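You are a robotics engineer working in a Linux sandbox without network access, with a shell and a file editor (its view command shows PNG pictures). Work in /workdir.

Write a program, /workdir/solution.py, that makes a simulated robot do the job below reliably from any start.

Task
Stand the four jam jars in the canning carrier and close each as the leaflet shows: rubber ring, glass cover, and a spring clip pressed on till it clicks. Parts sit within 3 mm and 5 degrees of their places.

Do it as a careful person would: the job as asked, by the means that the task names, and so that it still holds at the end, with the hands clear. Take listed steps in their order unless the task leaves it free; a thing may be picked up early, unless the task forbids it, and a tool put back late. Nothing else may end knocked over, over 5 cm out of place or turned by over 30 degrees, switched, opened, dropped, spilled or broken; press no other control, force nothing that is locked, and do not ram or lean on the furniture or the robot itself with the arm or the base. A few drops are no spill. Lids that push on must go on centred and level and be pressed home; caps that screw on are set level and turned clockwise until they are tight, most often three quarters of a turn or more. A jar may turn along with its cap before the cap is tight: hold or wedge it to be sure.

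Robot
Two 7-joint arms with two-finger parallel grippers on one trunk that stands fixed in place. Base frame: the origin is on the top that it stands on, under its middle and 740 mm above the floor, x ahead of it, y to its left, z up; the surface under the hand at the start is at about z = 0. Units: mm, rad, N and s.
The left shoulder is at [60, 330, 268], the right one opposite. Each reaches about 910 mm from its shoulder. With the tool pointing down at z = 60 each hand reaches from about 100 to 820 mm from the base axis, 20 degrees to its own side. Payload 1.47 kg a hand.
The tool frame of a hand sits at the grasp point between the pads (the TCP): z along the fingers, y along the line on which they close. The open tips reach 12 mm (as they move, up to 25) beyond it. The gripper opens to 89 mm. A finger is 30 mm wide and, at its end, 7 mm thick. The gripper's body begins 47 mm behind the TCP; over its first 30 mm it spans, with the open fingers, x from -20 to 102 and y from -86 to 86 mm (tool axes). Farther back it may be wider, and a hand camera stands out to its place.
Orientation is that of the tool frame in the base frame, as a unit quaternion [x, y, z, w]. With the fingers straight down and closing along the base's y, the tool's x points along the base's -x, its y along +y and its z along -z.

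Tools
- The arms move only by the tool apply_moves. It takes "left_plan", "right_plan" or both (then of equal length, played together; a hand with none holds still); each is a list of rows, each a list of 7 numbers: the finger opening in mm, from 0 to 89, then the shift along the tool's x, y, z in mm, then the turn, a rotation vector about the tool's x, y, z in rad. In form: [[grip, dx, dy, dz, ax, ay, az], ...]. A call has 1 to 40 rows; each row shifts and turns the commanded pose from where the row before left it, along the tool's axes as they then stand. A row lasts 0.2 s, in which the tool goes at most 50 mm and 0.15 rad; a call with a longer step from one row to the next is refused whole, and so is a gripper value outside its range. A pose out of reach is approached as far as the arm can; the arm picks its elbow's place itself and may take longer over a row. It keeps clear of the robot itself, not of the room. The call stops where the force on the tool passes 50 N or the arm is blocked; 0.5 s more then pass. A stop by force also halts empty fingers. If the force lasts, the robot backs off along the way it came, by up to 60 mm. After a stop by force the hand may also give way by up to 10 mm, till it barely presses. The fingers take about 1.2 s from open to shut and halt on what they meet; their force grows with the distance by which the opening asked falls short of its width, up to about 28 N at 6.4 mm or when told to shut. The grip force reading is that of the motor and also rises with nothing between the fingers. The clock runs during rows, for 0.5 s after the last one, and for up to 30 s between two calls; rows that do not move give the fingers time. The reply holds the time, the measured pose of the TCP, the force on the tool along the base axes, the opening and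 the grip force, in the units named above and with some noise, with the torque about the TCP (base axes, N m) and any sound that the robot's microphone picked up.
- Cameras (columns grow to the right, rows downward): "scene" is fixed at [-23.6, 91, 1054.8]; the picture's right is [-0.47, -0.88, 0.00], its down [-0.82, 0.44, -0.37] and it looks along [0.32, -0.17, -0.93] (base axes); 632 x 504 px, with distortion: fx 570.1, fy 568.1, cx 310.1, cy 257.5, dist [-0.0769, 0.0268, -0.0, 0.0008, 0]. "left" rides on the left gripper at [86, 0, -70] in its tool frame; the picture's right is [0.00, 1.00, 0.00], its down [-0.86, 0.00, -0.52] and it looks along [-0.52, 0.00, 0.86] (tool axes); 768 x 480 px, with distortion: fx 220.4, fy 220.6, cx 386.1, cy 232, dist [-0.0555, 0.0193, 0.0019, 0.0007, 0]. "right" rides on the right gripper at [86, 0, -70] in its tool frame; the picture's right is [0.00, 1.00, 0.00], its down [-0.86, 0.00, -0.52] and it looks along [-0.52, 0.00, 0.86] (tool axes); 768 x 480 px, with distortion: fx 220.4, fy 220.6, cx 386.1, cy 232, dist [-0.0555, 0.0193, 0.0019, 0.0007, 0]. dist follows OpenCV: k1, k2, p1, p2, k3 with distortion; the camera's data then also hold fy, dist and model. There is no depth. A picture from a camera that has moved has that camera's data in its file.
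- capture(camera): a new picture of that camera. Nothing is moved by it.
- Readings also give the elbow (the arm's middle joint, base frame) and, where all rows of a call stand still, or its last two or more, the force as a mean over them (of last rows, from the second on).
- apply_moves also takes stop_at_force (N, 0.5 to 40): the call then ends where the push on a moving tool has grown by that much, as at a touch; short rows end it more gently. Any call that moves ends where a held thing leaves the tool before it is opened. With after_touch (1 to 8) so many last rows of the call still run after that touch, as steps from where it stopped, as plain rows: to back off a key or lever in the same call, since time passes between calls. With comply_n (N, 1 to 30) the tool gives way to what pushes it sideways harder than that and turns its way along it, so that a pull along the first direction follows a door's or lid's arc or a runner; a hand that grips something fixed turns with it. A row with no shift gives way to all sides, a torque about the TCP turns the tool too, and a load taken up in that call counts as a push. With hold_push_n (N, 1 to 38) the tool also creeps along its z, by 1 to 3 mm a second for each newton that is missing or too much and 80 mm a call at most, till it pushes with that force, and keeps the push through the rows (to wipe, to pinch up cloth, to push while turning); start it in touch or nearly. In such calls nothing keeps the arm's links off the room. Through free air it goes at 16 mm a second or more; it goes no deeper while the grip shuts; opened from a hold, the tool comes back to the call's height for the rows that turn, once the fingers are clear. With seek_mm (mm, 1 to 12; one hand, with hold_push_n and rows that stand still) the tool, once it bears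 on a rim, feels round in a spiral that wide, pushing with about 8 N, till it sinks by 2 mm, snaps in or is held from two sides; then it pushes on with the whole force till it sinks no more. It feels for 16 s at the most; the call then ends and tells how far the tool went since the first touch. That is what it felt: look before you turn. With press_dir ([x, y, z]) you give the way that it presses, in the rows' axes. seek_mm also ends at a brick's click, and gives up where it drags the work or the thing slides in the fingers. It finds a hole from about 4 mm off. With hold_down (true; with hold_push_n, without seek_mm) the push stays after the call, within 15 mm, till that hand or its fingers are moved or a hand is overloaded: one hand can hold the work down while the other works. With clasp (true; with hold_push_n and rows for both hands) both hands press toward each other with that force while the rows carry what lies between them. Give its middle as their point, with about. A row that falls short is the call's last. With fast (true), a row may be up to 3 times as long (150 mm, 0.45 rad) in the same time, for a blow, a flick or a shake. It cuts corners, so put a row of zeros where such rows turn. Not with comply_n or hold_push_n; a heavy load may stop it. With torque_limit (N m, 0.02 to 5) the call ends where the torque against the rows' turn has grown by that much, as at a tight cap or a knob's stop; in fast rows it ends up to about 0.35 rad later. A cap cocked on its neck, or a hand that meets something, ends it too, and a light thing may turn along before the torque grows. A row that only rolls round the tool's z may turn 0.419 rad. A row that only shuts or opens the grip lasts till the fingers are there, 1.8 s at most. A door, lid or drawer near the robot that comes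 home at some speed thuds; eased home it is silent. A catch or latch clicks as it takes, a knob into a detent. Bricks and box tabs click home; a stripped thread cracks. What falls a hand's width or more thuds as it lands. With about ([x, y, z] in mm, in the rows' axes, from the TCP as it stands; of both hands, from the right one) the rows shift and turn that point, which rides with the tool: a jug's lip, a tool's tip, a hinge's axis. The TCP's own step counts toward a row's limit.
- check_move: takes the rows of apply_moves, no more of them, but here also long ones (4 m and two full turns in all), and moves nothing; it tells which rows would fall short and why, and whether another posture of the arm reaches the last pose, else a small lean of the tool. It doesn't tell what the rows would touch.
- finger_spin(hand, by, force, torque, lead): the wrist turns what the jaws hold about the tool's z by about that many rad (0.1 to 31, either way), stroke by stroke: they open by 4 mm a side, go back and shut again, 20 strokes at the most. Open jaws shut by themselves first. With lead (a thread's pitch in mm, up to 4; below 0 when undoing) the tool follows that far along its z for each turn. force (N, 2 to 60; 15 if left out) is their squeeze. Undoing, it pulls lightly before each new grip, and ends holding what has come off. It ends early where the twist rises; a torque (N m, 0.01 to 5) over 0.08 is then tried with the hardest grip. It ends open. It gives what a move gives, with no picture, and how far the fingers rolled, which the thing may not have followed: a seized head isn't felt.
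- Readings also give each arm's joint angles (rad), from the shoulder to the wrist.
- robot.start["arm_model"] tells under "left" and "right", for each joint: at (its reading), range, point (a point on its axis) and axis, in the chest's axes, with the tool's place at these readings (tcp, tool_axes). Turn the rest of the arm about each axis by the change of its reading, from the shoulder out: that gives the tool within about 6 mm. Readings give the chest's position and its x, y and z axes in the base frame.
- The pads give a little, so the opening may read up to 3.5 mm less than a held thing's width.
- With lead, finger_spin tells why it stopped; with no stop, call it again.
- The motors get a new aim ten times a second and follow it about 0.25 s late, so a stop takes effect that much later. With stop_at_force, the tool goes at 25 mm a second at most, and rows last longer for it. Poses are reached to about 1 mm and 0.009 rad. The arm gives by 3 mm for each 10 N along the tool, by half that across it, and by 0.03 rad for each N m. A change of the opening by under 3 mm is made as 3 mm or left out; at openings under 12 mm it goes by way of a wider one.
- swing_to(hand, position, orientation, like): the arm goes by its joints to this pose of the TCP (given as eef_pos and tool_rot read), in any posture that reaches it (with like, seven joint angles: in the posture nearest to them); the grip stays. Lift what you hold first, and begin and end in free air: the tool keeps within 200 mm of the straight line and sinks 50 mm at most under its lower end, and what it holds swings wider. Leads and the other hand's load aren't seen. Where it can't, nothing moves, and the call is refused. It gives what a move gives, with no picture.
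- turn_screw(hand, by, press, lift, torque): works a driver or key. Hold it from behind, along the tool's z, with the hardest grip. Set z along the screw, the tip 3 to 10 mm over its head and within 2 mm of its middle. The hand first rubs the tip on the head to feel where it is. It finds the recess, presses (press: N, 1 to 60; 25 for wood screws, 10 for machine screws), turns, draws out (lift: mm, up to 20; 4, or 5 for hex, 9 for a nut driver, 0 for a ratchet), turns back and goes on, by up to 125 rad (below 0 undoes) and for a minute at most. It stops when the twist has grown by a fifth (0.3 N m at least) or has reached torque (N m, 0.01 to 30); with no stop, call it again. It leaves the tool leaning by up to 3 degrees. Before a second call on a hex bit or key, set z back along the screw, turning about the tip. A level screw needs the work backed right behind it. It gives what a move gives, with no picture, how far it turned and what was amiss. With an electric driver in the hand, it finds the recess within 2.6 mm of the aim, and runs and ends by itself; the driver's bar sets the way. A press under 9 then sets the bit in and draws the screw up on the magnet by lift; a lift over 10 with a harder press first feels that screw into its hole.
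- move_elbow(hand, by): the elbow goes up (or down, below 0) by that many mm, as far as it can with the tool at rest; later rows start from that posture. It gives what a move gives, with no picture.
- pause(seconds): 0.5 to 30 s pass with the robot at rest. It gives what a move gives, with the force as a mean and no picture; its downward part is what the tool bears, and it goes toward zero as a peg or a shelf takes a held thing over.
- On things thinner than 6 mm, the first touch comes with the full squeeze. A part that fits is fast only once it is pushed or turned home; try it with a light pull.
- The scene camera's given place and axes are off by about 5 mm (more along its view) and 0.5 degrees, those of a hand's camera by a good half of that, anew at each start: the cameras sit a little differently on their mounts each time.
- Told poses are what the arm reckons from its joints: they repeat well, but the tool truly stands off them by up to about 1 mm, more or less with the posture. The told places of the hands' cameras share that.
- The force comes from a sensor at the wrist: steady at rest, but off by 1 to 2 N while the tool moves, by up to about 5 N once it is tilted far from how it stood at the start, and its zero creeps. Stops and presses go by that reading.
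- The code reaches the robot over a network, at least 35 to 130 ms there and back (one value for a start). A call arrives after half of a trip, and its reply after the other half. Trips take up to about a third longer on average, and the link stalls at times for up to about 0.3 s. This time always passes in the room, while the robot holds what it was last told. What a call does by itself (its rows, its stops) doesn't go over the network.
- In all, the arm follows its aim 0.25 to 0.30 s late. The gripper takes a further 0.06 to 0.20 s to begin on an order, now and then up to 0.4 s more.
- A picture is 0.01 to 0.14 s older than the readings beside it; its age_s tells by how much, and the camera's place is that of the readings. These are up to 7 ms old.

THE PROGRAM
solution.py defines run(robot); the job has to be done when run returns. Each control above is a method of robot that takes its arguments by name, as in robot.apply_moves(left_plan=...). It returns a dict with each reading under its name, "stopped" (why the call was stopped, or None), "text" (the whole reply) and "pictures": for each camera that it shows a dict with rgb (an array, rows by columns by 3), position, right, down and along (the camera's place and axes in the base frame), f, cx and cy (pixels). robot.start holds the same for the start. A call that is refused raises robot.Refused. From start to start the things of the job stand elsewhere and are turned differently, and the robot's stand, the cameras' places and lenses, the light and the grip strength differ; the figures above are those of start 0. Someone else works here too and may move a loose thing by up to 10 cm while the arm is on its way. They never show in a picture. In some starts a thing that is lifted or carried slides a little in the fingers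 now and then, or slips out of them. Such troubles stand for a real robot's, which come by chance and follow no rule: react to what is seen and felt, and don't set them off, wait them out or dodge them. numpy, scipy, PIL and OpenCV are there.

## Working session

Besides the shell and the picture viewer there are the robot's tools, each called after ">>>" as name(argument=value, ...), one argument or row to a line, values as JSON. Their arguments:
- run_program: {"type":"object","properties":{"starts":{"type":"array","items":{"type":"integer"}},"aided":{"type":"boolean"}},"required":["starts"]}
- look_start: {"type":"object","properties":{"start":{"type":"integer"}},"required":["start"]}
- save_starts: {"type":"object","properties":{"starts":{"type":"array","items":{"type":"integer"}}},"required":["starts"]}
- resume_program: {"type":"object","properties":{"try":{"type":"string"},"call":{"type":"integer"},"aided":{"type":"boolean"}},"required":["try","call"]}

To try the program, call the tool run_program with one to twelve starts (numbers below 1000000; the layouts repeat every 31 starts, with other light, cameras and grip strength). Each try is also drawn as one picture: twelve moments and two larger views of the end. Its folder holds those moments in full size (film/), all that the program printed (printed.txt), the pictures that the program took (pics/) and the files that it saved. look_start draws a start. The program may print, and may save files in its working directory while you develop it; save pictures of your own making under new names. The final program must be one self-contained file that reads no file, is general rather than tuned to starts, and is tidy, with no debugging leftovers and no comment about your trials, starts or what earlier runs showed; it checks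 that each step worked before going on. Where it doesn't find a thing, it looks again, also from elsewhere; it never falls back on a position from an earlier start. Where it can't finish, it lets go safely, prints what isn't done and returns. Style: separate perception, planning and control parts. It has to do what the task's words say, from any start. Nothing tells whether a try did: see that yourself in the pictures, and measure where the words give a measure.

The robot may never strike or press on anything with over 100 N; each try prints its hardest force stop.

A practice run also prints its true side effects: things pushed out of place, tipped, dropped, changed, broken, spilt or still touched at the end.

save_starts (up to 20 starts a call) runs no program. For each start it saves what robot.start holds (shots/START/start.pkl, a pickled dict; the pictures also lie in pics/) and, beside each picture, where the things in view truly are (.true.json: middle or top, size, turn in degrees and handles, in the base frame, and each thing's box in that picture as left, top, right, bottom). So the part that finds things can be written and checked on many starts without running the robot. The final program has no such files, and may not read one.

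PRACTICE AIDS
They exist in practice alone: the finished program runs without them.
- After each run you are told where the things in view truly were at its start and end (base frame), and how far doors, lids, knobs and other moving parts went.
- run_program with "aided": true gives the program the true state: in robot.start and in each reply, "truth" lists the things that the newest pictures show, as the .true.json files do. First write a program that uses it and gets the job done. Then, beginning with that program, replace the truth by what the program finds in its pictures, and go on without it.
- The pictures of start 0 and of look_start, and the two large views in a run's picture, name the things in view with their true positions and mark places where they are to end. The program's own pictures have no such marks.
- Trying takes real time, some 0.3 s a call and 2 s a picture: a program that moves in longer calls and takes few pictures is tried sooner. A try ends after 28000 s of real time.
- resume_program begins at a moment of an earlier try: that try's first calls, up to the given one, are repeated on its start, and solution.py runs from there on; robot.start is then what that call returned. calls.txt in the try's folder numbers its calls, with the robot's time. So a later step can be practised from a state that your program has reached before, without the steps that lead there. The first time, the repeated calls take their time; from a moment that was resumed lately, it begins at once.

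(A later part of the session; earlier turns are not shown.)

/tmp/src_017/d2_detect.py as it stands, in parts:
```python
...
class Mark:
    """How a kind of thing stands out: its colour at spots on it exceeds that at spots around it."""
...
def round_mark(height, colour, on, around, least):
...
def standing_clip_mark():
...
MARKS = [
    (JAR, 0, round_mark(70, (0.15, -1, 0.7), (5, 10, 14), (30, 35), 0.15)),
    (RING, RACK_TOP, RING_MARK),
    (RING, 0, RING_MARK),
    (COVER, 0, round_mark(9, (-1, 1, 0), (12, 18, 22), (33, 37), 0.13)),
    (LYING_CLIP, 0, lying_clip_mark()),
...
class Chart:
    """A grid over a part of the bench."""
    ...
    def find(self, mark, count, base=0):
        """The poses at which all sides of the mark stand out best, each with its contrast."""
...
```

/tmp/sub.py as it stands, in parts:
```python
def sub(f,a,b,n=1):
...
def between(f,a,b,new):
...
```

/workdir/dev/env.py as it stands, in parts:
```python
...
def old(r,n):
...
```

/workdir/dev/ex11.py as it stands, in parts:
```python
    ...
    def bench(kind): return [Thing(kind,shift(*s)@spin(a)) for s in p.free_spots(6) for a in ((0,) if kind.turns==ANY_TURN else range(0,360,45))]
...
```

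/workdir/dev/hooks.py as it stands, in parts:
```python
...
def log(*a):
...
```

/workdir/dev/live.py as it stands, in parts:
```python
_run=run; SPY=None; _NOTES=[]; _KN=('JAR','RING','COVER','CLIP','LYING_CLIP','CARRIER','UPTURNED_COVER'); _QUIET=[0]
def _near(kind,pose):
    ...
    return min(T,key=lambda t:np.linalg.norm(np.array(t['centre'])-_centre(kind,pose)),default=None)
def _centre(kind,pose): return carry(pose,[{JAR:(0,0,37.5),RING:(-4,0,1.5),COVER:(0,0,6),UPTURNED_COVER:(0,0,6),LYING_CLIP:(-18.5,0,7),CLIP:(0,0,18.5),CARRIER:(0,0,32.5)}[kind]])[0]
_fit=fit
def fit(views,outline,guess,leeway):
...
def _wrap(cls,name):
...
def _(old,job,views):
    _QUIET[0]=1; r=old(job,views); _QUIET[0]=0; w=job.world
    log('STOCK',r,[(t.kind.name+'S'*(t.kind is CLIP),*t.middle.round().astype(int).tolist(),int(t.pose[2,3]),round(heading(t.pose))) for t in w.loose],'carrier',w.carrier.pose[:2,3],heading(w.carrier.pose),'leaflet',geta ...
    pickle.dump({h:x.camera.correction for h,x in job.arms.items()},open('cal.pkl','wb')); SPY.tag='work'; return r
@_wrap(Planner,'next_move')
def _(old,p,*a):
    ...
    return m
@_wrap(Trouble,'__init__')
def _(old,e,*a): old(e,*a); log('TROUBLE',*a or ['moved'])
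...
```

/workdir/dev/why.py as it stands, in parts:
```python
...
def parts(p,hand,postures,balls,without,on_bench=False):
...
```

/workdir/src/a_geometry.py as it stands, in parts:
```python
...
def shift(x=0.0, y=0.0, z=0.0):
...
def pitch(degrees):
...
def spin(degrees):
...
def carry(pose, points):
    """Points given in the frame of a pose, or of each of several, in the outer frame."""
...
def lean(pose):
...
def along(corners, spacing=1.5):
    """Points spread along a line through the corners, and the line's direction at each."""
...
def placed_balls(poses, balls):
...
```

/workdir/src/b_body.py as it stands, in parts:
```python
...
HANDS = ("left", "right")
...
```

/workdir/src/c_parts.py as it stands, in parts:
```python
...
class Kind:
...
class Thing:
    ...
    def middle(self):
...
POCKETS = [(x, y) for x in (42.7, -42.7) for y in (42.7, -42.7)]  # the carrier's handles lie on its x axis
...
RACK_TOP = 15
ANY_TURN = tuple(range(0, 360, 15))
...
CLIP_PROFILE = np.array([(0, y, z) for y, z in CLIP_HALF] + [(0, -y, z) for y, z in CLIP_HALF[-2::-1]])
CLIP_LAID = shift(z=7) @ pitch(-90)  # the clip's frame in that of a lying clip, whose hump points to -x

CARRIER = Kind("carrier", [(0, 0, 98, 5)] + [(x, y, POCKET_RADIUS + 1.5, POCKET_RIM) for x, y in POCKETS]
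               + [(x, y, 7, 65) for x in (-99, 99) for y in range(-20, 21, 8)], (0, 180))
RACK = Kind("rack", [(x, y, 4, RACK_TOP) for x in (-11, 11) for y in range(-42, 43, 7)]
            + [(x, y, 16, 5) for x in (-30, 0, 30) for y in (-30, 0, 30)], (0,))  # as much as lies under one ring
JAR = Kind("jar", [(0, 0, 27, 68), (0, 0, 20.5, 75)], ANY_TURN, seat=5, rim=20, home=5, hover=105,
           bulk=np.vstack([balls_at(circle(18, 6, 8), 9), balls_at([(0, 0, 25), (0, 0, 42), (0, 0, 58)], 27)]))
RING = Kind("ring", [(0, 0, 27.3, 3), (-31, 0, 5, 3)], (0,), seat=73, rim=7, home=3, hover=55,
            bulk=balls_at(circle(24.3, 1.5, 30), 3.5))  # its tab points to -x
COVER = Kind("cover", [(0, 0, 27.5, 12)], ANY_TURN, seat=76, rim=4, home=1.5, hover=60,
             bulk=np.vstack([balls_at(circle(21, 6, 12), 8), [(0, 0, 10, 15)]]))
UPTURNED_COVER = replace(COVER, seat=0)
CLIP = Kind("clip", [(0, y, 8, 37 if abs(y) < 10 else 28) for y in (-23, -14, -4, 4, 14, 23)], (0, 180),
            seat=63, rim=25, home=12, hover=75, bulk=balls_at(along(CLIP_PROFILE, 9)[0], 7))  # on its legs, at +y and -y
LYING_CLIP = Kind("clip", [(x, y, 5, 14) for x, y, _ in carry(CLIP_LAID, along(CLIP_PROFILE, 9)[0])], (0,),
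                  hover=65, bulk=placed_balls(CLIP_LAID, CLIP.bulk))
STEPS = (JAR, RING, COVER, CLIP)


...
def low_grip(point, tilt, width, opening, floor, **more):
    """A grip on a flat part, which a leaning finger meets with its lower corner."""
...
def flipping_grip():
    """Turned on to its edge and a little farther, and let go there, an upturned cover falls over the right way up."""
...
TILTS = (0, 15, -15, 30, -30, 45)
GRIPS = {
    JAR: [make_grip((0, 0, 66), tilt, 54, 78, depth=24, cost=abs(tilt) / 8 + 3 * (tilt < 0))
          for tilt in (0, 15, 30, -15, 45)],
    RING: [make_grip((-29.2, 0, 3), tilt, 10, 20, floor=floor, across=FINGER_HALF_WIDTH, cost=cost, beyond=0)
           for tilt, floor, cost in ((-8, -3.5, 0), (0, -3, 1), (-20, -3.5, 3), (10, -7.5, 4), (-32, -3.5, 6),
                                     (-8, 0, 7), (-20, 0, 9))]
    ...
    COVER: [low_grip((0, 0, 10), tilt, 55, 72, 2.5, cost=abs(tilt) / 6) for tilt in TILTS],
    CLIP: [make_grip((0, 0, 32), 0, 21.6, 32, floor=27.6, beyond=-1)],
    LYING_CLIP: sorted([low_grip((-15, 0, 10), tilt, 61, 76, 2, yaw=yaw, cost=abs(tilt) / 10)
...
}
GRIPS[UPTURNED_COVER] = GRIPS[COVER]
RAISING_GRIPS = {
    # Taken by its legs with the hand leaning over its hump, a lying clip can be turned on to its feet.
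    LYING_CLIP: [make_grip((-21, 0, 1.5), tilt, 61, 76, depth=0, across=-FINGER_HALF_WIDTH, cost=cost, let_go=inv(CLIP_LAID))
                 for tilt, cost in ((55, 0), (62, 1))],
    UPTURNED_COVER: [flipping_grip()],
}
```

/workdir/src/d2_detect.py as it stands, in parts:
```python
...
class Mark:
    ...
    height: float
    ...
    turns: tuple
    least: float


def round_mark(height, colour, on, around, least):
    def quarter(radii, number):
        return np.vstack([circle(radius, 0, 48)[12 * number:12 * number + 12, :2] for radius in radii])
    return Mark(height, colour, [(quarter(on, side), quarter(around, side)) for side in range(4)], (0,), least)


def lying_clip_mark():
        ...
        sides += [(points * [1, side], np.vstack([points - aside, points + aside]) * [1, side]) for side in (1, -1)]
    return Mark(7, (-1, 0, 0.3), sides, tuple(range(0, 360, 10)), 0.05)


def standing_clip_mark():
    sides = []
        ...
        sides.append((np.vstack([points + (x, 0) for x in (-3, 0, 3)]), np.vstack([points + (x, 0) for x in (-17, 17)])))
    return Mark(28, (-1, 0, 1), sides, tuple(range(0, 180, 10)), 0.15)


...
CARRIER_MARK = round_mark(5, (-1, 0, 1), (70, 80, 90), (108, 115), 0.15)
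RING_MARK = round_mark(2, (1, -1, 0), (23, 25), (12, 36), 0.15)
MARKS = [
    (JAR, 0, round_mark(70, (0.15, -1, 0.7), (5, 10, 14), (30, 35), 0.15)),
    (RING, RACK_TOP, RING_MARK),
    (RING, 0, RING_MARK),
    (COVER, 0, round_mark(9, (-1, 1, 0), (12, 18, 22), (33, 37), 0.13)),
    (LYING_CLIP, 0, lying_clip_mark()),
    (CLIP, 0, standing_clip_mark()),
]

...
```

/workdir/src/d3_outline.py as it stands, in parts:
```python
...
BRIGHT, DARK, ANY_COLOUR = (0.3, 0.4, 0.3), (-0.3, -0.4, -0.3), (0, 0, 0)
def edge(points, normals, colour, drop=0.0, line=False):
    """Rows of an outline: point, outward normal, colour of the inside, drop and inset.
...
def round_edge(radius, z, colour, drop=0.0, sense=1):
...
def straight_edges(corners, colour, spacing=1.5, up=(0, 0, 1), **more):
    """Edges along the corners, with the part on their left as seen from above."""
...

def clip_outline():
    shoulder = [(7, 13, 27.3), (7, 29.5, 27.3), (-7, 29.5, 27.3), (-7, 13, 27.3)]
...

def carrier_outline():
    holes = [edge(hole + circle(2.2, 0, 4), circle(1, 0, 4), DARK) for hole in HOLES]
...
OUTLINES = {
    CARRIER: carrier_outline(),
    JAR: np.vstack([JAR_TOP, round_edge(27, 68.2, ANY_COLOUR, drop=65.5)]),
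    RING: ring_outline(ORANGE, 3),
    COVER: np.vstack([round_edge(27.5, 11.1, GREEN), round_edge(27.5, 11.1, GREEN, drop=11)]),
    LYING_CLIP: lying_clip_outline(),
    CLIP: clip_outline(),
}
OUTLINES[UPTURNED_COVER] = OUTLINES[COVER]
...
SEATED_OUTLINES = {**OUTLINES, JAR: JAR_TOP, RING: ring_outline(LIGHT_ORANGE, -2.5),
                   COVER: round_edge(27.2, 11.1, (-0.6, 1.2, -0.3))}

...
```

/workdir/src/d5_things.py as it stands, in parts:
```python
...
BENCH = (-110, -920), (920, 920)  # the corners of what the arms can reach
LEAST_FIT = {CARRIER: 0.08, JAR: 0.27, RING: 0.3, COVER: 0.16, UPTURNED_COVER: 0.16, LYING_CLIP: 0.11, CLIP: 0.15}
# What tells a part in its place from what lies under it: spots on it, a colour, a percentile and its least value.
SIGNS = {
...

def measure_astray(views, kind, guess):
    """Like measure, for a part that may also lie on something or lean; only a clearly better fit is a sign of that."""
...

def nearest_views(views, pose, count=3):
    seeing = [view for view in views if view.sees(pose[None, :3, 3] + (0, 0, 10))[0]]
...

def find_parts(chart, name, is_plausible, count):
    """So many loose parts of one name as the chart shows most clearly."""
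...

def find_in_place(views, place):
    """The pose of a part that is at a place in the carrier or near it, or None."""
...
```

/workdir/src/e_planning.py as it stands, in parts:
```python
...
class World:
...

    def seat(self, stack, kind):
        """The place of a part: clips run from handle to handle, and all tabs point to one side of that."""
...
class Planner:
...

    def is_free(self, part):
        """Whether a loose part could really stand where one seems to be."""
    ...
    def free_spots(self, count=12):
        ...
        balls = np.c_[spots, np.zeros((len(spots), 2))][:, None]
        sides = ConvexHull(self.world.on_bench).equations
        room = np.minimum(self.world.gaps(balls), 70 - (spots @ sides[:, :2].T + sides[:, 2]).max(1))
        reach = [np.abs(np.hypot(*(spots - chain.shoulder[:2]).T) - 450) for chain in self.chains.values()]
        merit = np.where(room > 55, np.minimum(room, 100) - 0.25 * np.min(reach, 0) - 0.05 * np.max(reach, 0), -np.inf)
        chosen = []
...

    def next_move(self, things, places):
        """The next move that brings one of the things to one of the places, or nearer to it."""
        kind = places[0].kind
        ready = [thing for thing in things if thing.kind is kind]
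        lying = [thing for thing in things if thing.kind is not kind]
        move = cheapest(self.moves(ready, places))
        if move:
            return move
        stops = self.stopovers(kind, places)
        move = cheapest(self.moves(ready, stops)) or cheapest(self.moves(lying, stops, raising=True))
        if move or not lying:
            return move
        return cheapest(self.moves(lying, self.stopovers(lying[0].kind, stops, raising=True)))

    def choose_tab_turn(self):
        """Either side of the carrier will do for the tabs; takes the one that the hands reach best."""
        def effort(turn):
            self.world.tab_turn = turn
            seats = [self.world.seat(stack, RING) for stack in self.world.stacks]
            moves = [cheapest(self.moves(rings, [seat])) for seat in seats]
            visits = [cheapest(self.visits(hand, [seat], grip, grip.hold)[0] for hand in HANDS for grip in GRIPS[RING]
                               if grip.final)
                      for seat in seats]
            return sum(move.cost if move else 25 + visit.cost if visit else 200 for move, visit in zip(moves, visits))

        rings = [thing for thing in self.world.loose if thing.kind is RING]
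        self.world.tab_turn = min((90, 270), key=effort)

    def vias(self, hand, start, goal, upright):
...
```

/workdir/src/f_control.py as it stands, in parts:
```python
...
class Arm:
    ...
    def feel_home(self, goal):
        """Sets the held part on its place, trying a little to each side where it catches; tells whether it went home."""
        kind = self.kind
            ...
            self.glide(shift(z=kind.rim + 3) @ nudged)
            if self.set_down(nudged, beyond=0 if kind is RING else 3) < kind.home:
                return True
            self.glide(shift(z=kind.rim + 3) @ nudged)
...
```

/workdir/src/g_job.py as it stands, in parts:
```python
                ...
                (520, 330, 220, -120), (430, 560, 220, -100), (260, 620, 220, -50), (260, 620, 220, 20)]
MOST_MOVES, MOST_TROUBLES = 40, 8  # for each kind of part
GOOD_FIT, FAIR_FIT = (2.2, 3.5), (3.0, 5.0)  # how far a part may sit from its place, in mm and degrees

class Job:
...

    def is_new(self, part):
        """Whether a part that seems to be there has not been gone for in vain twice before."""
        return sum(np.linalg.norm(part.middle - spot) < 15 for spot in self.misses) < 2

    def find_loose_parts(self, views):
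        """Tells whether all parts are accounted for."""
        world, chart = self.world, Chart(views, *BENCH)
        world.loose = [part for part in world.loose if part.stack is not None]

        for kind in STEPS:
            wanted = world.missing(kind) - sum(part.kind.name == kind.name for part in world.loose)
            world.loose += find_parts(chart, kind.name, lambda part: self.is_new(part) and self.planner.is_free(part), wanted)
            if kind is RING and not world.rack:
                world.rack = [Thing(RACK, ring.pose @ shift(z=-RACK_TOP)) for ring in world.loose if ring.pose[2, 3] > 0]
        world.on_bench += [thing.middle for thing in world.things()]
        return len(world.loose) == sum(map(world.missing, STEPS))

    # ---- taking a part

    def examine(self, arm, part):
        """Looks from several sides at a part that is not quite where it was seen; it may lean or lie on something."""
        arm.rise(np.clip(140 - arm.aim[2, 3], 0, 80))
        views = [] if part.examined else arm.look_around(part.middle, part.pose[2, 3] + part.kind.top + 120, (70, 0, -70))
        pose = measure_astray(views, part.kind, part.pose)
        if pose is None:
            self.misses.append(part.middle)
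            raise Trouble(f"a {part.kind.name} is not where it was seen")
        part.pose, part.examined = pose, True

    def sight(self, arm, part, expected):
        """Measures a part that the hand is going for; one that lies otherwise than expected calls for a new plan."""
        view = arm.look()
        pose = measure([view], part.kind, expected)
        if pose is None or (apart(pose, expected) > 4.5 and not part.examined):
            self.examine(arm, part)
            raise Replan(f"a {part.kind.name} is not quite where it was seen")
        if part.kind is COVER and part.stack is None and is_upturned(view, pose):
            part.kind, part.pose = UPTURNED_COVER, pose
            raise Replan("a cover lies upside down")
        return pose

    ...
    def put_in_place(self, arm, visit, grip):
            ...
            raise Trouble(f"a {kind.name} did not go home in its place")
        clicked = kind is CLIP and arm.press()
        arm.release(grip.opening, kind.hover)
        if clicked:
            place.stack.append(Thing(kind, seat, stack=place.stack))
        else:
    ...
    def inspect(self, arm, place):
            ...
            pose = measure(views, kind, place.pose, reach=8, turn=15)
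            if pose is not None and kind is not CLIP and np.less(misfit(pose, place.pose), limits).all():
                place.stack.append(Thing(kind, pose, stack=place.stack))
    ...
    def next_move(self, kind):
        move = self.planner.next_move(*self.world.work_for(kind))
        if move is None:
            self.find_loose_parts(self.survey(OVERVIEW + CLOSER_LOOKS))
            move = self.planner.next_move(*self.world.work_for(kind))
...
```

```bash
cd /workdir && cp -r src /tmp/src_022 && python3 - <<'E'
exec(open('dev/sub.py').read())
# ---- parts
f='c_parts.py'
sub(f,"CLIP_LAID = shift(z=7) @ pitch(-90)  # the clip's frame in that of a lying clip, whose hump points to -x\n",
"CLIP_LAID = shift(z=7) @ pitch(-90)  # the clip's frame in that of a lying clip, whose hump points to -x\nCLIP_UPTURNED = shift(z=37) @ pitch(180)  # and in that of a clip that rests on its hump\n")
sub(f,"STEPS = (JAR, RING, COVER, CLIP)\n",
'''UPTURNED_CLIP = Kind("clip", [(0, y, 8, 37 if abs(y) > 20 else 11) for y in (-24, -12, 0, 12, 24)], (0, 180),
                     hover=70, bulk=placed_balls(CLIP_UPTURNED, CLIP.bulk))
STEPS = (JAR, RING, COVER, CLIP)
RIGHTED_FROM = {COVER: UPTURNED_COVER, CLIP: LYING_CLIP, LYING_CLIP: UPTURNED_CLIP}
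''')
sub(f,"floor=27.6, beyond=-1)],","floor=28.3, beyond=-1)],")
sub(f,"GRIPS[UPTURNED_COVER] = GRIPS[COVER]\nRAISING_GRIPS = {",
"GRIPS[UPTURNED_COVER] = GRIPS[COVER]\nGRIPS[UPTURNED_CLIP] = [low_grip((0, 0, 30), tilt, 61, 76, 18, cost=abs(tilt) / 10) for tilt in TILTS]\nRIGHTING_GRIPS = {")
sub(f,"    UPTURNED_COVER: [flipping_grip()],\n",
'''    # Tipped well over and let go, an upturned clip falls on its side.
    UPTURNED_CLIP: [low_grip((0, 0, 30), tilt, 61, 76, 20, yaw=180, cost=abs(tilt) / 10, beyond=0,
                             let_go=shift(-36, 0, 1) @ pitch(50) @ shift(-7)) for tilt in (0, -15, -30, 15)],
    UPTURNED_COVER: [flipping_grip()],
''')
# ---- marks and outlines
f='d2_detect.py'
sub(f,"    least: float\n","    least: float\n    sure: float = np.inf  # how well the thing's outline must fit from afar to leave no doubt\n")
sub(f,"def round_mark(height, colour, on, around, least):","def round_mark(height, colour, on, around, least, sure=np.inf):")
sub(f,"for side in range(4)], (0,), least)","for side in range(4)], (0,), least, sure)")
sub(f,"tuple(range(0, 360, 10)), 0.05)","tuple(range(0, 360, 10)), 0.05, 0.07)")
sub(f,"def standing_clip_mark():","def standing_clip_mark(height):")
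sub(f,"return Mark(28, (-1, 0, 1)","return Mark(height, (-1, 0, 1)")
sub(f,"(23, 25), (12, 36), 0.15)","(23, 25), (12, 36), 0.15, 0.16)")
sub(f,"(5, 10, 14), (30, 35), 0.15))","(5, 10, 14), (30, 35), 0.15, 0.2))")
sub(f,"(12, 18, 22), (33, 37), 0.13))","(12, 18, 22), (33, 37), 0.13, 0.12))")
sub(f,"    (CLIP, 0, standing_clip_mark()),\n","    (CLIP, 0, standing_clip_mark(28)),\n    (UPTURNED_CLIP, 0, standing_clip_mark(10)),\n")
f='d3_outline.py'
between(f,"def clip_outline():","def carrier_outline",'''def clip_outline(pose):
    shoulder = [(7, 13, 27.3), (7, 29.5, 27.3), (-7, 29.5, 27.3), (-7, 13, 27.3)]
    foot = [(7, 30.5, 0), (-7, 30.5, 0)]
    leg, _ = along([(7, 29.2, 6), (7, 29.2, 26)])
    half = np.vstack([straight_edges(shoulder, ANY_COLOUR), straight_edges(foot, ANY_COLOUR),
                      straight_edges([(7, -8, 36.6), (7, 8, 36.6)], ANY_COLOUR),
                      edge(leg, (0, 1, 0), ANY_COLOUR), edge(leg * [-1, 1, 1], (0, 1, 0), ANY_COLOUR)])
    return np.vstack([edge(carry(side, half[:, :3]), half[:, 3:6] @ side[:3, :3].T, ANY_COLOUR)
                      for side in (pose, pose @ spin(180))])


''')
sub(f,"    CLIP: clip_outline(),\n","    CLIP: clip_outline(np.eye(4)),\n    UPTURNED_CLIP: clip_outline(shift(z=0.6) @ CLIP_UPTURNED),\n")
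sub(f,"COVER: round_edge(27.2, 11.1, (-0.6, 1.2, -0.3))}","COVER: round_edge(26.5, 12.8, (-0.6, 1.2, -0.3))}")
# ---- things
f='d5_things.py'
sub(f,"LEAST_FIT = {CARRIER: 0.08, JAR: 0.27, RING: 0.3, COVER: 0.16, UPTURNED_COVER: 0.16, LYING_CLIP: 0.11, CLIP: 0.15}",
"LEAST_FIT = {CARRIER: 0.08, JAR: 0.27, RING: 0.3, COVER: 0.16, UPTURNED_COVER: 0.16,\n             CLIP: 0.15, LYING_CLIP: 0.11, UPTURNED_CLIP: 0.15}")
between(f,"def measure_astray","def nearest_views",'''def fit_astray(views, kind, guess):
    """The pose and fit of a part that may also lie on something or lean; only a clearly better fit is a sign of that."""
    outline, turn = outline_at(kind, guess), 20 * (kind.turns != ANY_TURN)
    best, best_score = fit(views, outline, guess, (15, 15, 0, 0, 0, turn))
    raised, _ = fit(views, outline, shift(z=3) @ best, (10, 10, 14, 0, 0, turn / 2))
    for tip in (0, 18):
        pose, score = fit(views, outline, raised, (3, 3, 3, tip, tip, turn / 4))
        if score > 1.15 * best_score and pose[2, 3] > -1.5:
            best, best_score = pose, score
    return best, best_score


def identify(views, part):
    """The kind and the pose of what lies about where a part was seen, whichever way up it is; or None."""
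    guesses = [(part.kind, part.pose)]
    if part.stack is None:
        chart = Chart(views, part.middle - 70, part.middle + 70)
        guesses += [(kind, turn_to_tab(views, pose) if kind is RING else pose) for kind, base, mark in MARKS
                    if kind.name == part.kind.name for pose, _ in chart.find(mark, 1, base)]
    kind, pose, score = max(((kind, *fit_astray(views, kind, guess)) for kind, guess in guesses), key=lambda fit: fit[2])
    return (kind, pose) if score > LEAST_FIT[kind] else None


''')
between(f,"def find_parts","def find_in_place",'''def find_parts(chart, name, is_plausible, remoteness):
    """Yields what looks like loose parts of one name, the likeliest first, and whether each is beyond doubt."""
    found = [(contrast / mark.least, Thing(kind, pose), mark) for kind, base, mark in MARKS if kind.name == name
             for pose, contrast in chart.find(mark, 20, base)]
    doubtful = []
    for contrast, part, mark in sorted(found, key=lambda item: -item[0]):
        views = nearest_views(chart.views, part.pose)
        if views and is_plausible(part):
            guess = turn_to_tab(views, part.pose) if part.kind is RING else part.pose
            turn = 20 * (part.kind.turns != ANY_TURN)
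            part.pose, score = fit(views, OUTLINES[part.kind], guess, (12, 12, 0, 0, 0, turn))
            if score > mark.sure:
                yield part, True
            else:
                doubtful.append((contrast * min(1.5, score / LEAST_FIT[part.kind]) / (400 + remoteness(part)), part))
    yield from ((part, False) for _, part in sorted(doubtful, key=lambda item: -item[0]) if is_plausible(part))


''')
# ---- planning
f='e_planning.py'
sub(f,'''    def seat(self, stack, kind):''','''    def unseen(self, kind):
        """How many parts of this kind are neither in the carrier nor known to lie on the bench."""
        return self.missing(kind) - sum(part.kind.name == kind.name for part in self.loose)

    def remoteness(self, spots):
        """How far spots lie outside the part of the bench on which things have been seen."""
        sides = ConvexHull(self.on_bench).equations
        return np.maximum(0, (spots @ sides[:, :2].T + sides[:, 2]).max(-1))

    def after(self, step):
        """The world as it will be when the steps up to this one are done, without the loose parts."""
        later = copy.copy(self)
        later.loose, later.stacks = [], [[] for _ in POCKETS]
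        for kind, stack in itertools.product(STEPS[:STEPS.index(step) + 1], later.stacks):
            stack.append(later.seat(stack, kind))
        return later

    def seat(self, stack, kind):''')
sub(f,'''        sides = ConvexHull(self.world.on_bench).equations
        room = np.minimum(self.world.gaps(balls), 70 - (spots @ sides[:, :2].T + sides[:, 2]).max(1))
''','''        room = np.minimum(self.world.gaps(balls), 100 - 3 * self.world.remoteness(spots))
''')
sub(f,"min(room, 100)" if False else "np.minimum(room, 100) - 0.25","room - 0.25")
sub(f,"raising","righting",0); sub(f,"RAISING_GRIPS","RIGHTING_GRIPS",0)
between(f,"    def next_move(self, things, places):","    def choose_tab_turn",'''    def next_move(self, things, places):
        """The next move that brings one of the things to one of the places, or nearer to it."""
        def those(kind):
            return [thing for thing in things if thing.kind is kind]

        kind, righting = places[0].kind, False
        move = cheapest(self.moves(those(kind), places))
        while things and not move:
            places = self.stopovers(kind, places, righting)
            move = (cheapest(self.moves(those(kind), places))
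                    or cheapest(self.moves(those(RIGHTED_FROM.get(kind)), places, righting=True)))
            things = [thing for thing in things if thing.kind is not kind]
            kind, righting = RIGHTED_FROM.get(kind), True
        return move

    def early_move(self):
        """A move that takes a part out into the open before the filled carrier stands in the hands' way; or None."""
        for step, part in itertools.product(STEPS[1:], self.world.loose):
            if part.kind.name == step.name:
                later = copy.copy(self)
                later.world = self.world.after(step)
                if not any(later.visits(hand, [part], grip, grip.hold)[0] for grip in GRIPS[part.kind] for hand in HANDS):
                    move = cheapest(self.moves([part], self.bench_places(part.kind)))
                    if move:
                        return move
        return None

''')
# ---- control
f='f_control.py'
sub(f,'''        """Sets the held part on its place, trying a little to each side where it catches; tells whether it went home."""''',
'''        """Puts the held part on its place, and tries a little to each side until it is home; tells whether it is."""''')
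sub(f,"< kind.home:\n","< kind.home and (kind is not CLIP or self.press()):\n")
# ---- job
f='g_job.py'
between(f,"    def is_new(self, part):","    def sight(self",'''    def is_new(self, part):
        """Whether a part that seems to be there has not been gone for in vain twice before."""
        return sum(np.linalg.norm(part.middle - spot) < 20 for spot in self.misses) < 2

    def find_loose_parts(self, views):
        """Tells whether all parts are accounted for."""
        world, chart = self.world, Chart(views, *BENCH)
        world.loose = [part for part in world.loose if part.stack is not None]
        for kind in STEPS:
            world.on_bench += [thing.middle for thing in world.things()]
            if world.unseen(kind):
                self.gather(chart, kind)
            if kind is RING and not world.rack:
                world.rack = [Thing(RACK, part.pose @ shift(z=-RACK_TOP)) for part in world.loose
                              if part.kind is RING and part.pose[2, 3] > RACK_TOP / 2]
        world.on_bench += [thing.middle for thing in world.things()]
        return not any(map(world.unseen, STEPS))

    def gather(self, chart, kind):
        """Notes the loose parts of one kind; where the chart leaves a doubt, a hand goes and looks."""
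        world, looked_at = self.world, []

        def is_plausible(part):
            taken = looked_at + [known.middle for known in world.loose if known.kind.name == kind.name]
            return (self.is_new(part) and self.planner.is_free(part)
                    and all(np.linalg.norm(part.middle - spot) > 40 for spot in taken))

        for part, sure in find_parts(chart, kind.name, is_plausible, lambda part: world.remoteness(part.middle)):
            spot = part.middle
            if sure or (self.examine(self.arm(self.planner.hand_for(spot)), part) and is_plausible(part)):
                world.loose.append(part)
            else:
                looked_at.append(spot)
            if not world.unseen(kind) or len(looked_at) == MOST_LOOKS:
                return

    def examine(self, arm, part, views=()):
        """Looks at a part from several sides, and notes how it lies; tells whether it is there at all."""
        views = [*views, *arm.look_around(part.middle, part.pose[2, 3] + part.kind.top + 120, (70, 0, -70))]
        found = identify(views, part) if views else None
        if found:
            (part.kind, part.pose), part.examined = found, True
        else:
            self.misses.append(part.middle)
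        return bool(found)

    # ---- taking a part

''')
sub(f,'''            self.examine(arm, part)
            raise Replan(f"a {part.kind.name} is not quite where it was seen")
''','''            arm.rise(np.clip(140 - arm.aim[2, 3], 0, 80))
            if not part.examined and self.examine(arm, part, [view]):
                raise Replan(f"a {part.kind.name} is not quite where it was seen")
            self.misses += [part.middle] * part.examined
            raise Trouble(f"a {part.kind.name} is not where it was seen")
''')
sub(f,'''        clicked = kind is CLIP and arm.press()
        arm.release(grip.opening, kind.hover)
        if clicked:
''','''        arm.release(grip.opening, kind.hover)
        if kind is CLIP:
''')
sub(f,"if pose is not None and kind is not CLIP and np.less","if pose is not None and np.less")
sub(f,"MOST_MOVES, MOST_TROUBLES = 40, 8  # for each kind of part\n","MOST_MOVES, MOST_TROUBLES, MOST_LOOKS = 40, 8, 5  # for each kind of part\n")
sub(f,'''        move = self.planner.next_move(*self.world.work_for(kind))
        if move is None:
            self.find''','''        move = None if any(self.world.stacks) else self.planner.early_move()
        move = move or self.planner.next_move(*self.world.work_for(kind))
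        if move is None:
            self.find''')
sub('e_planning.py','''    def is_free(self, part):''','''    def hand_for(self, spot):
        """The hand that can best have a look at a spot."""
        return min(HANDS, key=lambda hand: abs(np.linalg.norm(spot - self.chains[hand].shoulder[:2]) - 430)
                   + 100 * (hand != self.working))

    def is_free(self, part):''')
sub('dev/live.py',"'UPTURNED_COVER');","'UPTURNED_COVER','UPTURNED_CLIP');")
sub('dev/live.py',"CLIP:(0,0,18.5),","CLIP:(0,0,18.5),UPTURNED_CLIP:(0,0,18.5),")
sub('dev/live.py',"t.kind.name+'S'*(t.kind is CLIP)","t.kind.name+'S'*(t.kind is CLIP)+'U'*(t.kind is UPTURNED_CLIP)")
between('dev/live.py',"@_wrap(Planner,'next_move')","@_wrap(Trouble",'''@_wrap(Job,'next_move')
def _(old,job,*a):
    t=time.process_time(); m=old(job,*a)
    log('MOVE',m.hand,m.pick.target.kind.name+'U'*(m.pick.target.kind in(UPTURNED_CLIP,UPTURNED_COVER)),m.pick.pose[:3,3].round(),'->','seat' if m.place.target.stack is not None else 'spot',m.place.pose[:3,3].round(),'tilt',round(180-lean(m.grip.hold)),'w',m.grip.width,'cost',m.cost,'cpu',time.process_time()-t)
    return m
@_wrap(Planner,'next_move')
def _(old,p,*a):
    m=old(p,*a)
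    if not m: log('NOMOVE',[(t.kind.name,t.middle.round().tolist()) for t in a[0]])
    return m
@_wrap(Job,'examine')
def _(old,job,arm,part,*a):
    k=lambda:[n for n in _KN if globals()[n] is part.kind][0]; was=k(),part.middle.round(); q=_QUIET[0]; _QUIET[0]=0; r=old(job,arm,part,*a); _QUIET[0]=q
    log('EXAM',*was,'->',*((k(),part.middle.round(),'z',part.pose[2,3],'lean',lean(part.pose)) if r else ['nothing'])); return r
''')
sub('/workdir/ov',"out.append('| '+w[2][:2]+","out.append('| '+w[2][:2]+'U'*(w[2][-1]=='U')+")
sub('/workdir/ov',"        elif w[0]=='END'","        elif w[0]=='EXAM': out.append('<%d ex %s>'%(n,''.join(w[1:w.index('->')+2]).replace('.0','').lower()))\n        elif w[0]=='END'")
E
grep -n "measure_astray\|RAISING" src/*.py dev/live.py dev/hooks.py dev/simplan.py; ./build.sh dev/hooks.py dev/live.py; sed -n '/def free_spots/,/return chosen/p' src/e_planning.py
```

```text
    def free_spots(self, count=12):
        """Bare places on the bench, spread over the part that the arms reach best."""
        spots = np.array([(x, y) for x in range(160, 680, 15) for y in range(-660, 661, 15)], float)
        balls = np.c_[spots, np.zeros((len(spots), 2))][:, None]
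        room = np.minimum(self.world.gaps(balls), 100 - 3 * self.world.remoteness(spots))
        reach = [np.abs(np.hypot(*(spots - chain.shoulder[:2]).T) - 450) for chain in self.chains.values()]
        merit = np.where(room > 55, room - 0.25 * np.min(reach, 0) - 0.05 * np.max(reach, 0), -np.inf)
        chosen = []
        while len(chosen) < count and np.isfinite(merit.max()):
            chosen.append(spots[merit.argmax()])
            merit[np.hypot(*(spots - chosen[-1]).T) < 90] = -np.inf
        return chosen
```

```bash
cd /workdir && ls && wc -l src/*.py && cat src/g_job.py
```

```text
__pycache__
build.sh
dev
lg
ov
pics
runs
shots
solution.py
src
start0
truth.py
view
  120 src/a_geometry.py
  110 src/b_body.py
  145 src/c_parts.py
  184 src/d1_views.py
   99 src/d2_detect.py
  151 src/d3_outline.py
   74 src/d4_room.py
  129 src/d5_things.py
  398 src/e_planning.py
  198 src/f_control.py
  335 src/g_job.py
 1943 total


# ======================================================================================
# The job
# ======================================================================================

# Where the left hand goes to look over the bench (x, y, z, turn); the right hand mirrors it.
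OVERVIEW = [(380, 90, 330, 175), (380, 290, 330, -150), (380, 290, 330, -90),
            (340, 300, 330, -35), (410, 190, 330, 15), (360, 60, 330, 30)]
CLOSER_LOOKS = [(220, 120, 220, -20), (330, 30, 220, -60), (520, 60, 220, 140), (600, 200, 220, -170),
                (520, 330, 220, -120), (430, 560, 220, -100), (260, 620, 220, -50), (260, 620, 220, 20)]
MOST_MOVES, MOST_TROUBLES, MOST_LOOKS = 40, 8, 5  # for each kind of part
GOOD_FIT, FAIR_FIT = (2.2, 3.5), (3.0, 5.0)  # how far a part may sit from its place, in mm and degrees


class Job:
    def __init__(self, robot):
        self.world = World()
        self.planner = Planner(robot.start, self.world)
        self.arms = {hand: Arm(robot, hand, self.planner) for hand in HANDS}
        self.misses = []  # spots at which a part was looked for in vain
        self.corrections = 0

    def arm(self, hand):
        """Gets the other arm out of the way, so that this one can work."""
        if self.planner.working != hand:
            self.park(other(hand))
            self.planner.working = hand
        return self.arms[hand]

    def park(self, hand):
        arm = self.arms[hand]
        try:
            arm.travel(*self.planner.parking[hand])
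        except Trouble:
            arm.rise(80)
            arm.travel(*self.planner.parking[hand])
        self.planner.rest(hand, arm.posture)

    def hands_in_turn(self):
        return sorted(HANDS, key=lambda hand: hand != self.planner.working)

    # ---- getting to know the bench

    def survey(self, stations):
        views = []
        for hand in self.hands_in_turn():
            arm, side = self.arm(hand), 1 if hand == "left" else -1
            arm.fingers(88)
            for x, y, z, turn in stations:
                poses = [shift(x + more, side * y, z) @ spin(side * turn) @ DOWNWARD for more in (0, 50, -50)]
                views.append(arm.look_from(np.array(poses)))
        return [view.past(self.world.load()) for view in views if view]

    def calibrate_cameras(self, carrier):
        """Calibrates both cameras on the carrier, which stands near the given pose; tells whether that worked."""
        self.world.carrier = Thing(CARRIER, carrier)
        for hand in self.hands_in_turn():
            for height, turns in ((160, (100, 0, -100)), (130, (-50, 50, 150))):
                pose = calibrate(self.arm(hand).look_around(carrier[:2, 3], height, turns), carrier)
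                if pose is not None:
                    carrier = self.world.carrier.pose = pose
                    break
            else:
                return False
        return True

    def get_bearings(self):
        for stations in (OVERVIEW, OVERVIEW + CLOSER_LOOKS, OVERVIEW):
            views = self.survey(stations)
            learn_bench_colour(views)
            self.world.room = find_backdrop(views) or self.world.room
            carrier = spot_carrier(views)
            if carrier is not None and self.calibrate_cameras(carrier):
                self.world.room = find_backdrop(views) or self.world.room
                self.take_stock(views)
                return
        raise Trouble("the carrier was not found")

    def take_stock(self, views):
        """Finds all loose parts anew, with a closer search if any is missing."""
        if not self.find_loose_parts(views):
            self.find_loose_parts(views + self.survey(CLOSER_LOOKS))

    def is_new(self, part):
        """Whether a part that seems to be there has not been gone for in vain twice before."""
        return sum(np.linalg.norm(part.middle - spot) < 20 for spot in self.misses) < 2

    def find_loose_parts(self, views):
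        """Tells whether all parts are accounted for."""
        world, chart = self.world, Chart(views, *BENCH)
        world.loose = [part for part in world.loose if part.stack is not None]
        for kind in STEPS:
            world.on_bench += [thing.middle for thing in world.things()]
            if world.unseen(kind):
                self.gather(chart, kind)
            if kind is RING and not world.rack:
                world.rack = [Thing(RACK, part.pose @ shift(z=-RACK_TOP)) for part in world.loose
                              if part.kind is RING and part.pose[2, 3] > RACK_TOP / 2]
        world.on_bench += [thing.middle for thing in world.things()]
        return not any(map(world.unseen, STEPS))

    def gather(self, chart, kind):
        """Notes the loose parts of one kind; where the chart leaves a doubt, a hand goes and looks."""
        world, looked_at = self.world, []

        def is_plausible(part):
            taken = looked_at + [known.middle for known in world.loose if known.kind.name == kind.name]
            return (self.is_new(part) and self.planner.is_free(part)
                    and all(np.linalg.norm(part.middle - spot) > 40 for spot in taken))

        for part, sure in find_parts(chart, kind.name, is_plausible, lambda part: world.remoteness(part.middle)):
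            spot = part.middle
            if sure or (self.examine(self.arm(self.planner.hand_for(spot)), part) and is_plausible(part)):
                world.loose.append(part)
            else:
                looked_at.append(spot)
            if not world.unseen(kind) or len(looked_at) == MOST_LOOKS:
                return

    def examine(self, arm, part, views=()):
        """Looks at a part from several sides, and notes how it lies; tells whether it is there at all."""
        views = [*views, *arm.look_around(part.middle, part.pose[2, 3] + part.kind.top + 120, (70, 0, -70))]
        found = identify(views, part) if views else None
        if found:
            (part.kind, part.pose), part.examined = found, True
        else:
            self.misses.append(part.middle)
        return bool(found)

    # ---- taking a part

    def sight(self, arm, part, expected):
        """Measures a part that the hand is going for; one that lies otherwise than expected calls for a new plan."""
        view = arm.look()
        pose = measure([view], part.kind, expected)
        if pose is None or (apart(pose, expected) > 4.5 and not part.examined):
            arm.rise(np.clip(140 - arm.aim[2, 3], 0, 80))
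            if not part.examined and self.examine(arm, part, [view]):
                raise Replan(f"a {part.kind.name} is not quite where it was seen")
            self.misses += [part.middle] * part.examined
            raise Trouble(f"a {part.kind.name} is not where it was seen")
        if part.kind is COVER and part.stack is None and is_upturned(view, pose):
            part.kind, part.pose = UPTURNED_COVER, pose
            raise Replan("a cover lies upside down")
        return pose

    def pick(self, arm, visit, grip):
        part, pose = visit.target, visit.pose
        arm.fingers(grip.opening)
        arm.travel(visit.hover, visit.posture)
        for height in (part.kind.top - grip.floor + 6, 0):
            pose = self.sight(arm, part, pose)
            arm.descend(shift(z=height) @ pose @ grip.hold)
        view = arm.look()
        closer = measure([view], part.kind, pose, reach=2, turn=3)
        part.pose = pose if closer is None else closer
        # The pads centre the part and square it up between them; along them it stays where it is.
        x, _, z, _ = (inv(view.tool) @ part.pose @ grip.hold)[:, 3]
        if not arm.grasp(part.kind, grip, grip.hold @ shift(-x, 0, -z)):
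            self.misses.append(part.middle)
            raise Trouble(f"the fingers missed a {part.kind.name}")
        self.world.loose.remove(part)
        arm.rise(part.kind.hover)
        self.check_hold(arm)

    def check_hold(self, arm):
        """Notes how the part sits in the hand, and gives the view past it."""
        view = arm.look()
        pose = measure_in_hand(view, arm.kind, view.tool @ inv(arm.hold))
        if pose is not None:
            arm.hold = inv(pose) @ view.tool
        return view.past(placed_balls(view.tool @ inv(arm.hold), arm.kind.bulk))

    # ---- putting it down

    def sight_seat(self, views, place):
        """Measures what the part is to go on, and gives the part's place as seen from here."""
        support = place.stack[-1] if place.stack else self.world.carrier
        views = views if place.stack else [view.past(self.world.load()) for view in views]
        pose = measure(views, support.kind, support.pose, 5, 3)
        if pose is None:
            raise Trouble(f"the {support.kind.name} is not where it was seen")
        support.pose = pose
        return self.world.seat(place.stack, place.kind).pose

    def put_in_place(self, arm, visit, grip):
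        place, kind, views = visit.target, arm.kind, []
        turn = inv(place.pose) @ visit.pose
        for height in (kind.rim + 13, kind.rim + 8):
            views.append(self.check_hold(arm))
            seat = self.sight_seat(views, place)
            arm.descend(shift(z=height) @ seat @ turn @ arm.hold)
        if not arm.feel_home(seat @ turn @ arm.hold):
            raise Trouble(f"a {kind.name} did not go home in its place")
        arm.release(grip.opening, kind.hover)
        if kind is CLIP:
            place.stack.append(Thing(kind, seat, stack=place.stack))
        else:
            self.inspect(arm, replace(place, pose=seat))

    def inspect(self, arm, place):
        """Measures a part that has been let go in its place; one that sits badly is noted as still loose."""
        kind, views = place.kind, [arm.look()]
        limits = GOOD_FIT if self.corrections < 4 else FAIR_FIT
        for turns in ((), (70, -70)):
            views += arm.look_around(place.middle, 190, turns)
            pose = measure(views, kind, place.pose, reach=8, turn=15)
            if pose is not None and np.less(misfit(pose, place.pose), limits).all():
                place.stack.append(Thing(kind, pose, stack=place.stack))
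                return
        if pose is None:
            raise Trouble(f"a {kind.name} is not in its place")
        self.world.loose.append(Thing(kind, pose, stack=place.stack))
        self.corrections += 1

    def put_on_bench(self, arm, visit, grip):
        kind = visit.target.kind
        self.check_hold(arm)
        goal = visit.pose @ grip.let_go @ arm.hold
        arm.descend(shift(z=7) @ goal)
        arm.set_down(goal, grip.beyond)
        arm.release(grip.opening, kind.hover)
        pose = measure([arm.look()], kind, visit.pose)
        self.world.loose.append(replace(visit.target, pose=visit.pose if pose is None else pose, cost=0))

    # ---- getting out of trouble

    def free_hand(self, move):
        """Gets the working hand clear; tells whether it held a part and could put that down on the bench."""
        arm = self.arms[self.planner.working]
        if arm.kind:
            try:
                visit = self.planner.way_back(move)
                arm.rise(np.clip(max(move.pick.hover[2, 3], move.place.hover[2, 3]) - arm.aim[2, 3], 0, arm.kind.hover))
                arm.travel(visit.hover, visit.posture)
                self.put_on_bench(arm, visit, replace(move.grip, let_go=np.eye(4)))
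                return True
            except Trouble:
                arm.put_down_here()
        arm.release(max(arm.opening, move.grip.opening), np.clip(150 - arm.aim[2, 3], 0, 110))
        return False

    def check_carrier(self, arm, overview):
        """Measures the carrier anew, also if it has been moved."""
        for guess in (self.world.carrier.pose, spot_carrier(overview)):
            if guess is not None:
                guess = shift(*guess[:3, 3]) @ spin(heading(self.world.carrier.pose))
                views = arm.look_around(guess[:2, 3], 190, (70, -70))
                pose = locate_carrier([view.past(self.world.load()) for view in views], guess)
                if pose is not None:
                    self.world.move_carrier(pose)
                    return

    def search_places(self, arm, kind):
        """Looks whether a part has got to one of the open places; it is then taken up again and put there properly."""
        self.world.loose = [part for part in self.world.loose if part.stack is None]
        for place in self.world.open_places(kind):
            pose = find_in_place(arm.look_around(place.middle, 190, (-70, 70)), place)
            if pose is not None and self.is_new(place):
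                self.world.loose.append(replace(place, pose=pose))

    def recover(self, move, kind):
        """Looks at everything anew; at the carrier too if the hand had got as far as that."""
        at_carrier = apart(self.arms[self.planner.working].pose, self.world.carrier.pose) < 150
        put_back = self.free_hand(move)
        views = self.survey(OVERVIEW)
        if at_carrier:
            self.check_carrier(self.arm(move.hand), views)
            if not put_back:
                self.search_places(self.arm(move.hand), kind)
        self.take_stock(views)

    # ---- the steps

    def next_move(self, kind):
        move = None if any(self.world.stacks) else self.planner.early_move()
        move = move or self.planner.next_move(*self.world.work_for(kind))
        if move is None:
            self.find_loose_parts(self.survey(OVERVIEW + CLOSER_LOOKS))
            move = self.planner.next_move(*self.world.work_for(kind))
        if move is None:
            raise Trouble(f"no {kind.name} was found that can be brought to its place")
        return move

    def carry_out(self, move):
        arm = self.arm(move.hand)
        if not self.planner.can_carry(move):
            raise Replan("there is no free way for the part")
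        self.pick(arm, move.pick, move.grip)
        arm.travel(move.place.hover, move.place.posture)
        put = self.put_on_bench if move.place.target.stack is None else self.put_in_place
        put(arm, move.place, move.grip)
        self.planner.shunned.clear()

    def fill(self, kind):
        """Puts a part of this kind in each of the four places."""
        troubles, self.misses = 0, []
        for _ in range(MOST_MOVES):
            move = self.next_move(kind)
            try:
                self.carry_out(move)
            except Replan:
                self.free_hand(move)
            except Trouble:
                troubles += 1
                self.recover(move, kind)
                if troubles == MOST_TROUBLES and self.world.missing(kind):
                    raise
            if not self.world.missing(kind):
                return
        raise Trouble(f"the {kind.name}s took too many moves")

    def work(self):
        self.get_bearings()
        for kind in STEPS:
            if kind is RING:
                self.planner.choose_tab_turn()
            self.fill(kind)

    def withdraw(self):
        try:
            self.park(self.planner.working)
        except Trouble:
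            self.arms[self.planner.working].rise(60)


def run(robot):
    job = Job(robot)
    try:
        job.work()
    except Trouble as trouble:
        missing = ", ".join(f"{job.world.missing(kind)} of the {kind.name}s" for kind in STEPS if job.world.missing(kind))
        print(f"Not done, because {trouble}. Not in place: {missing}.")
    job.withdraw()
```

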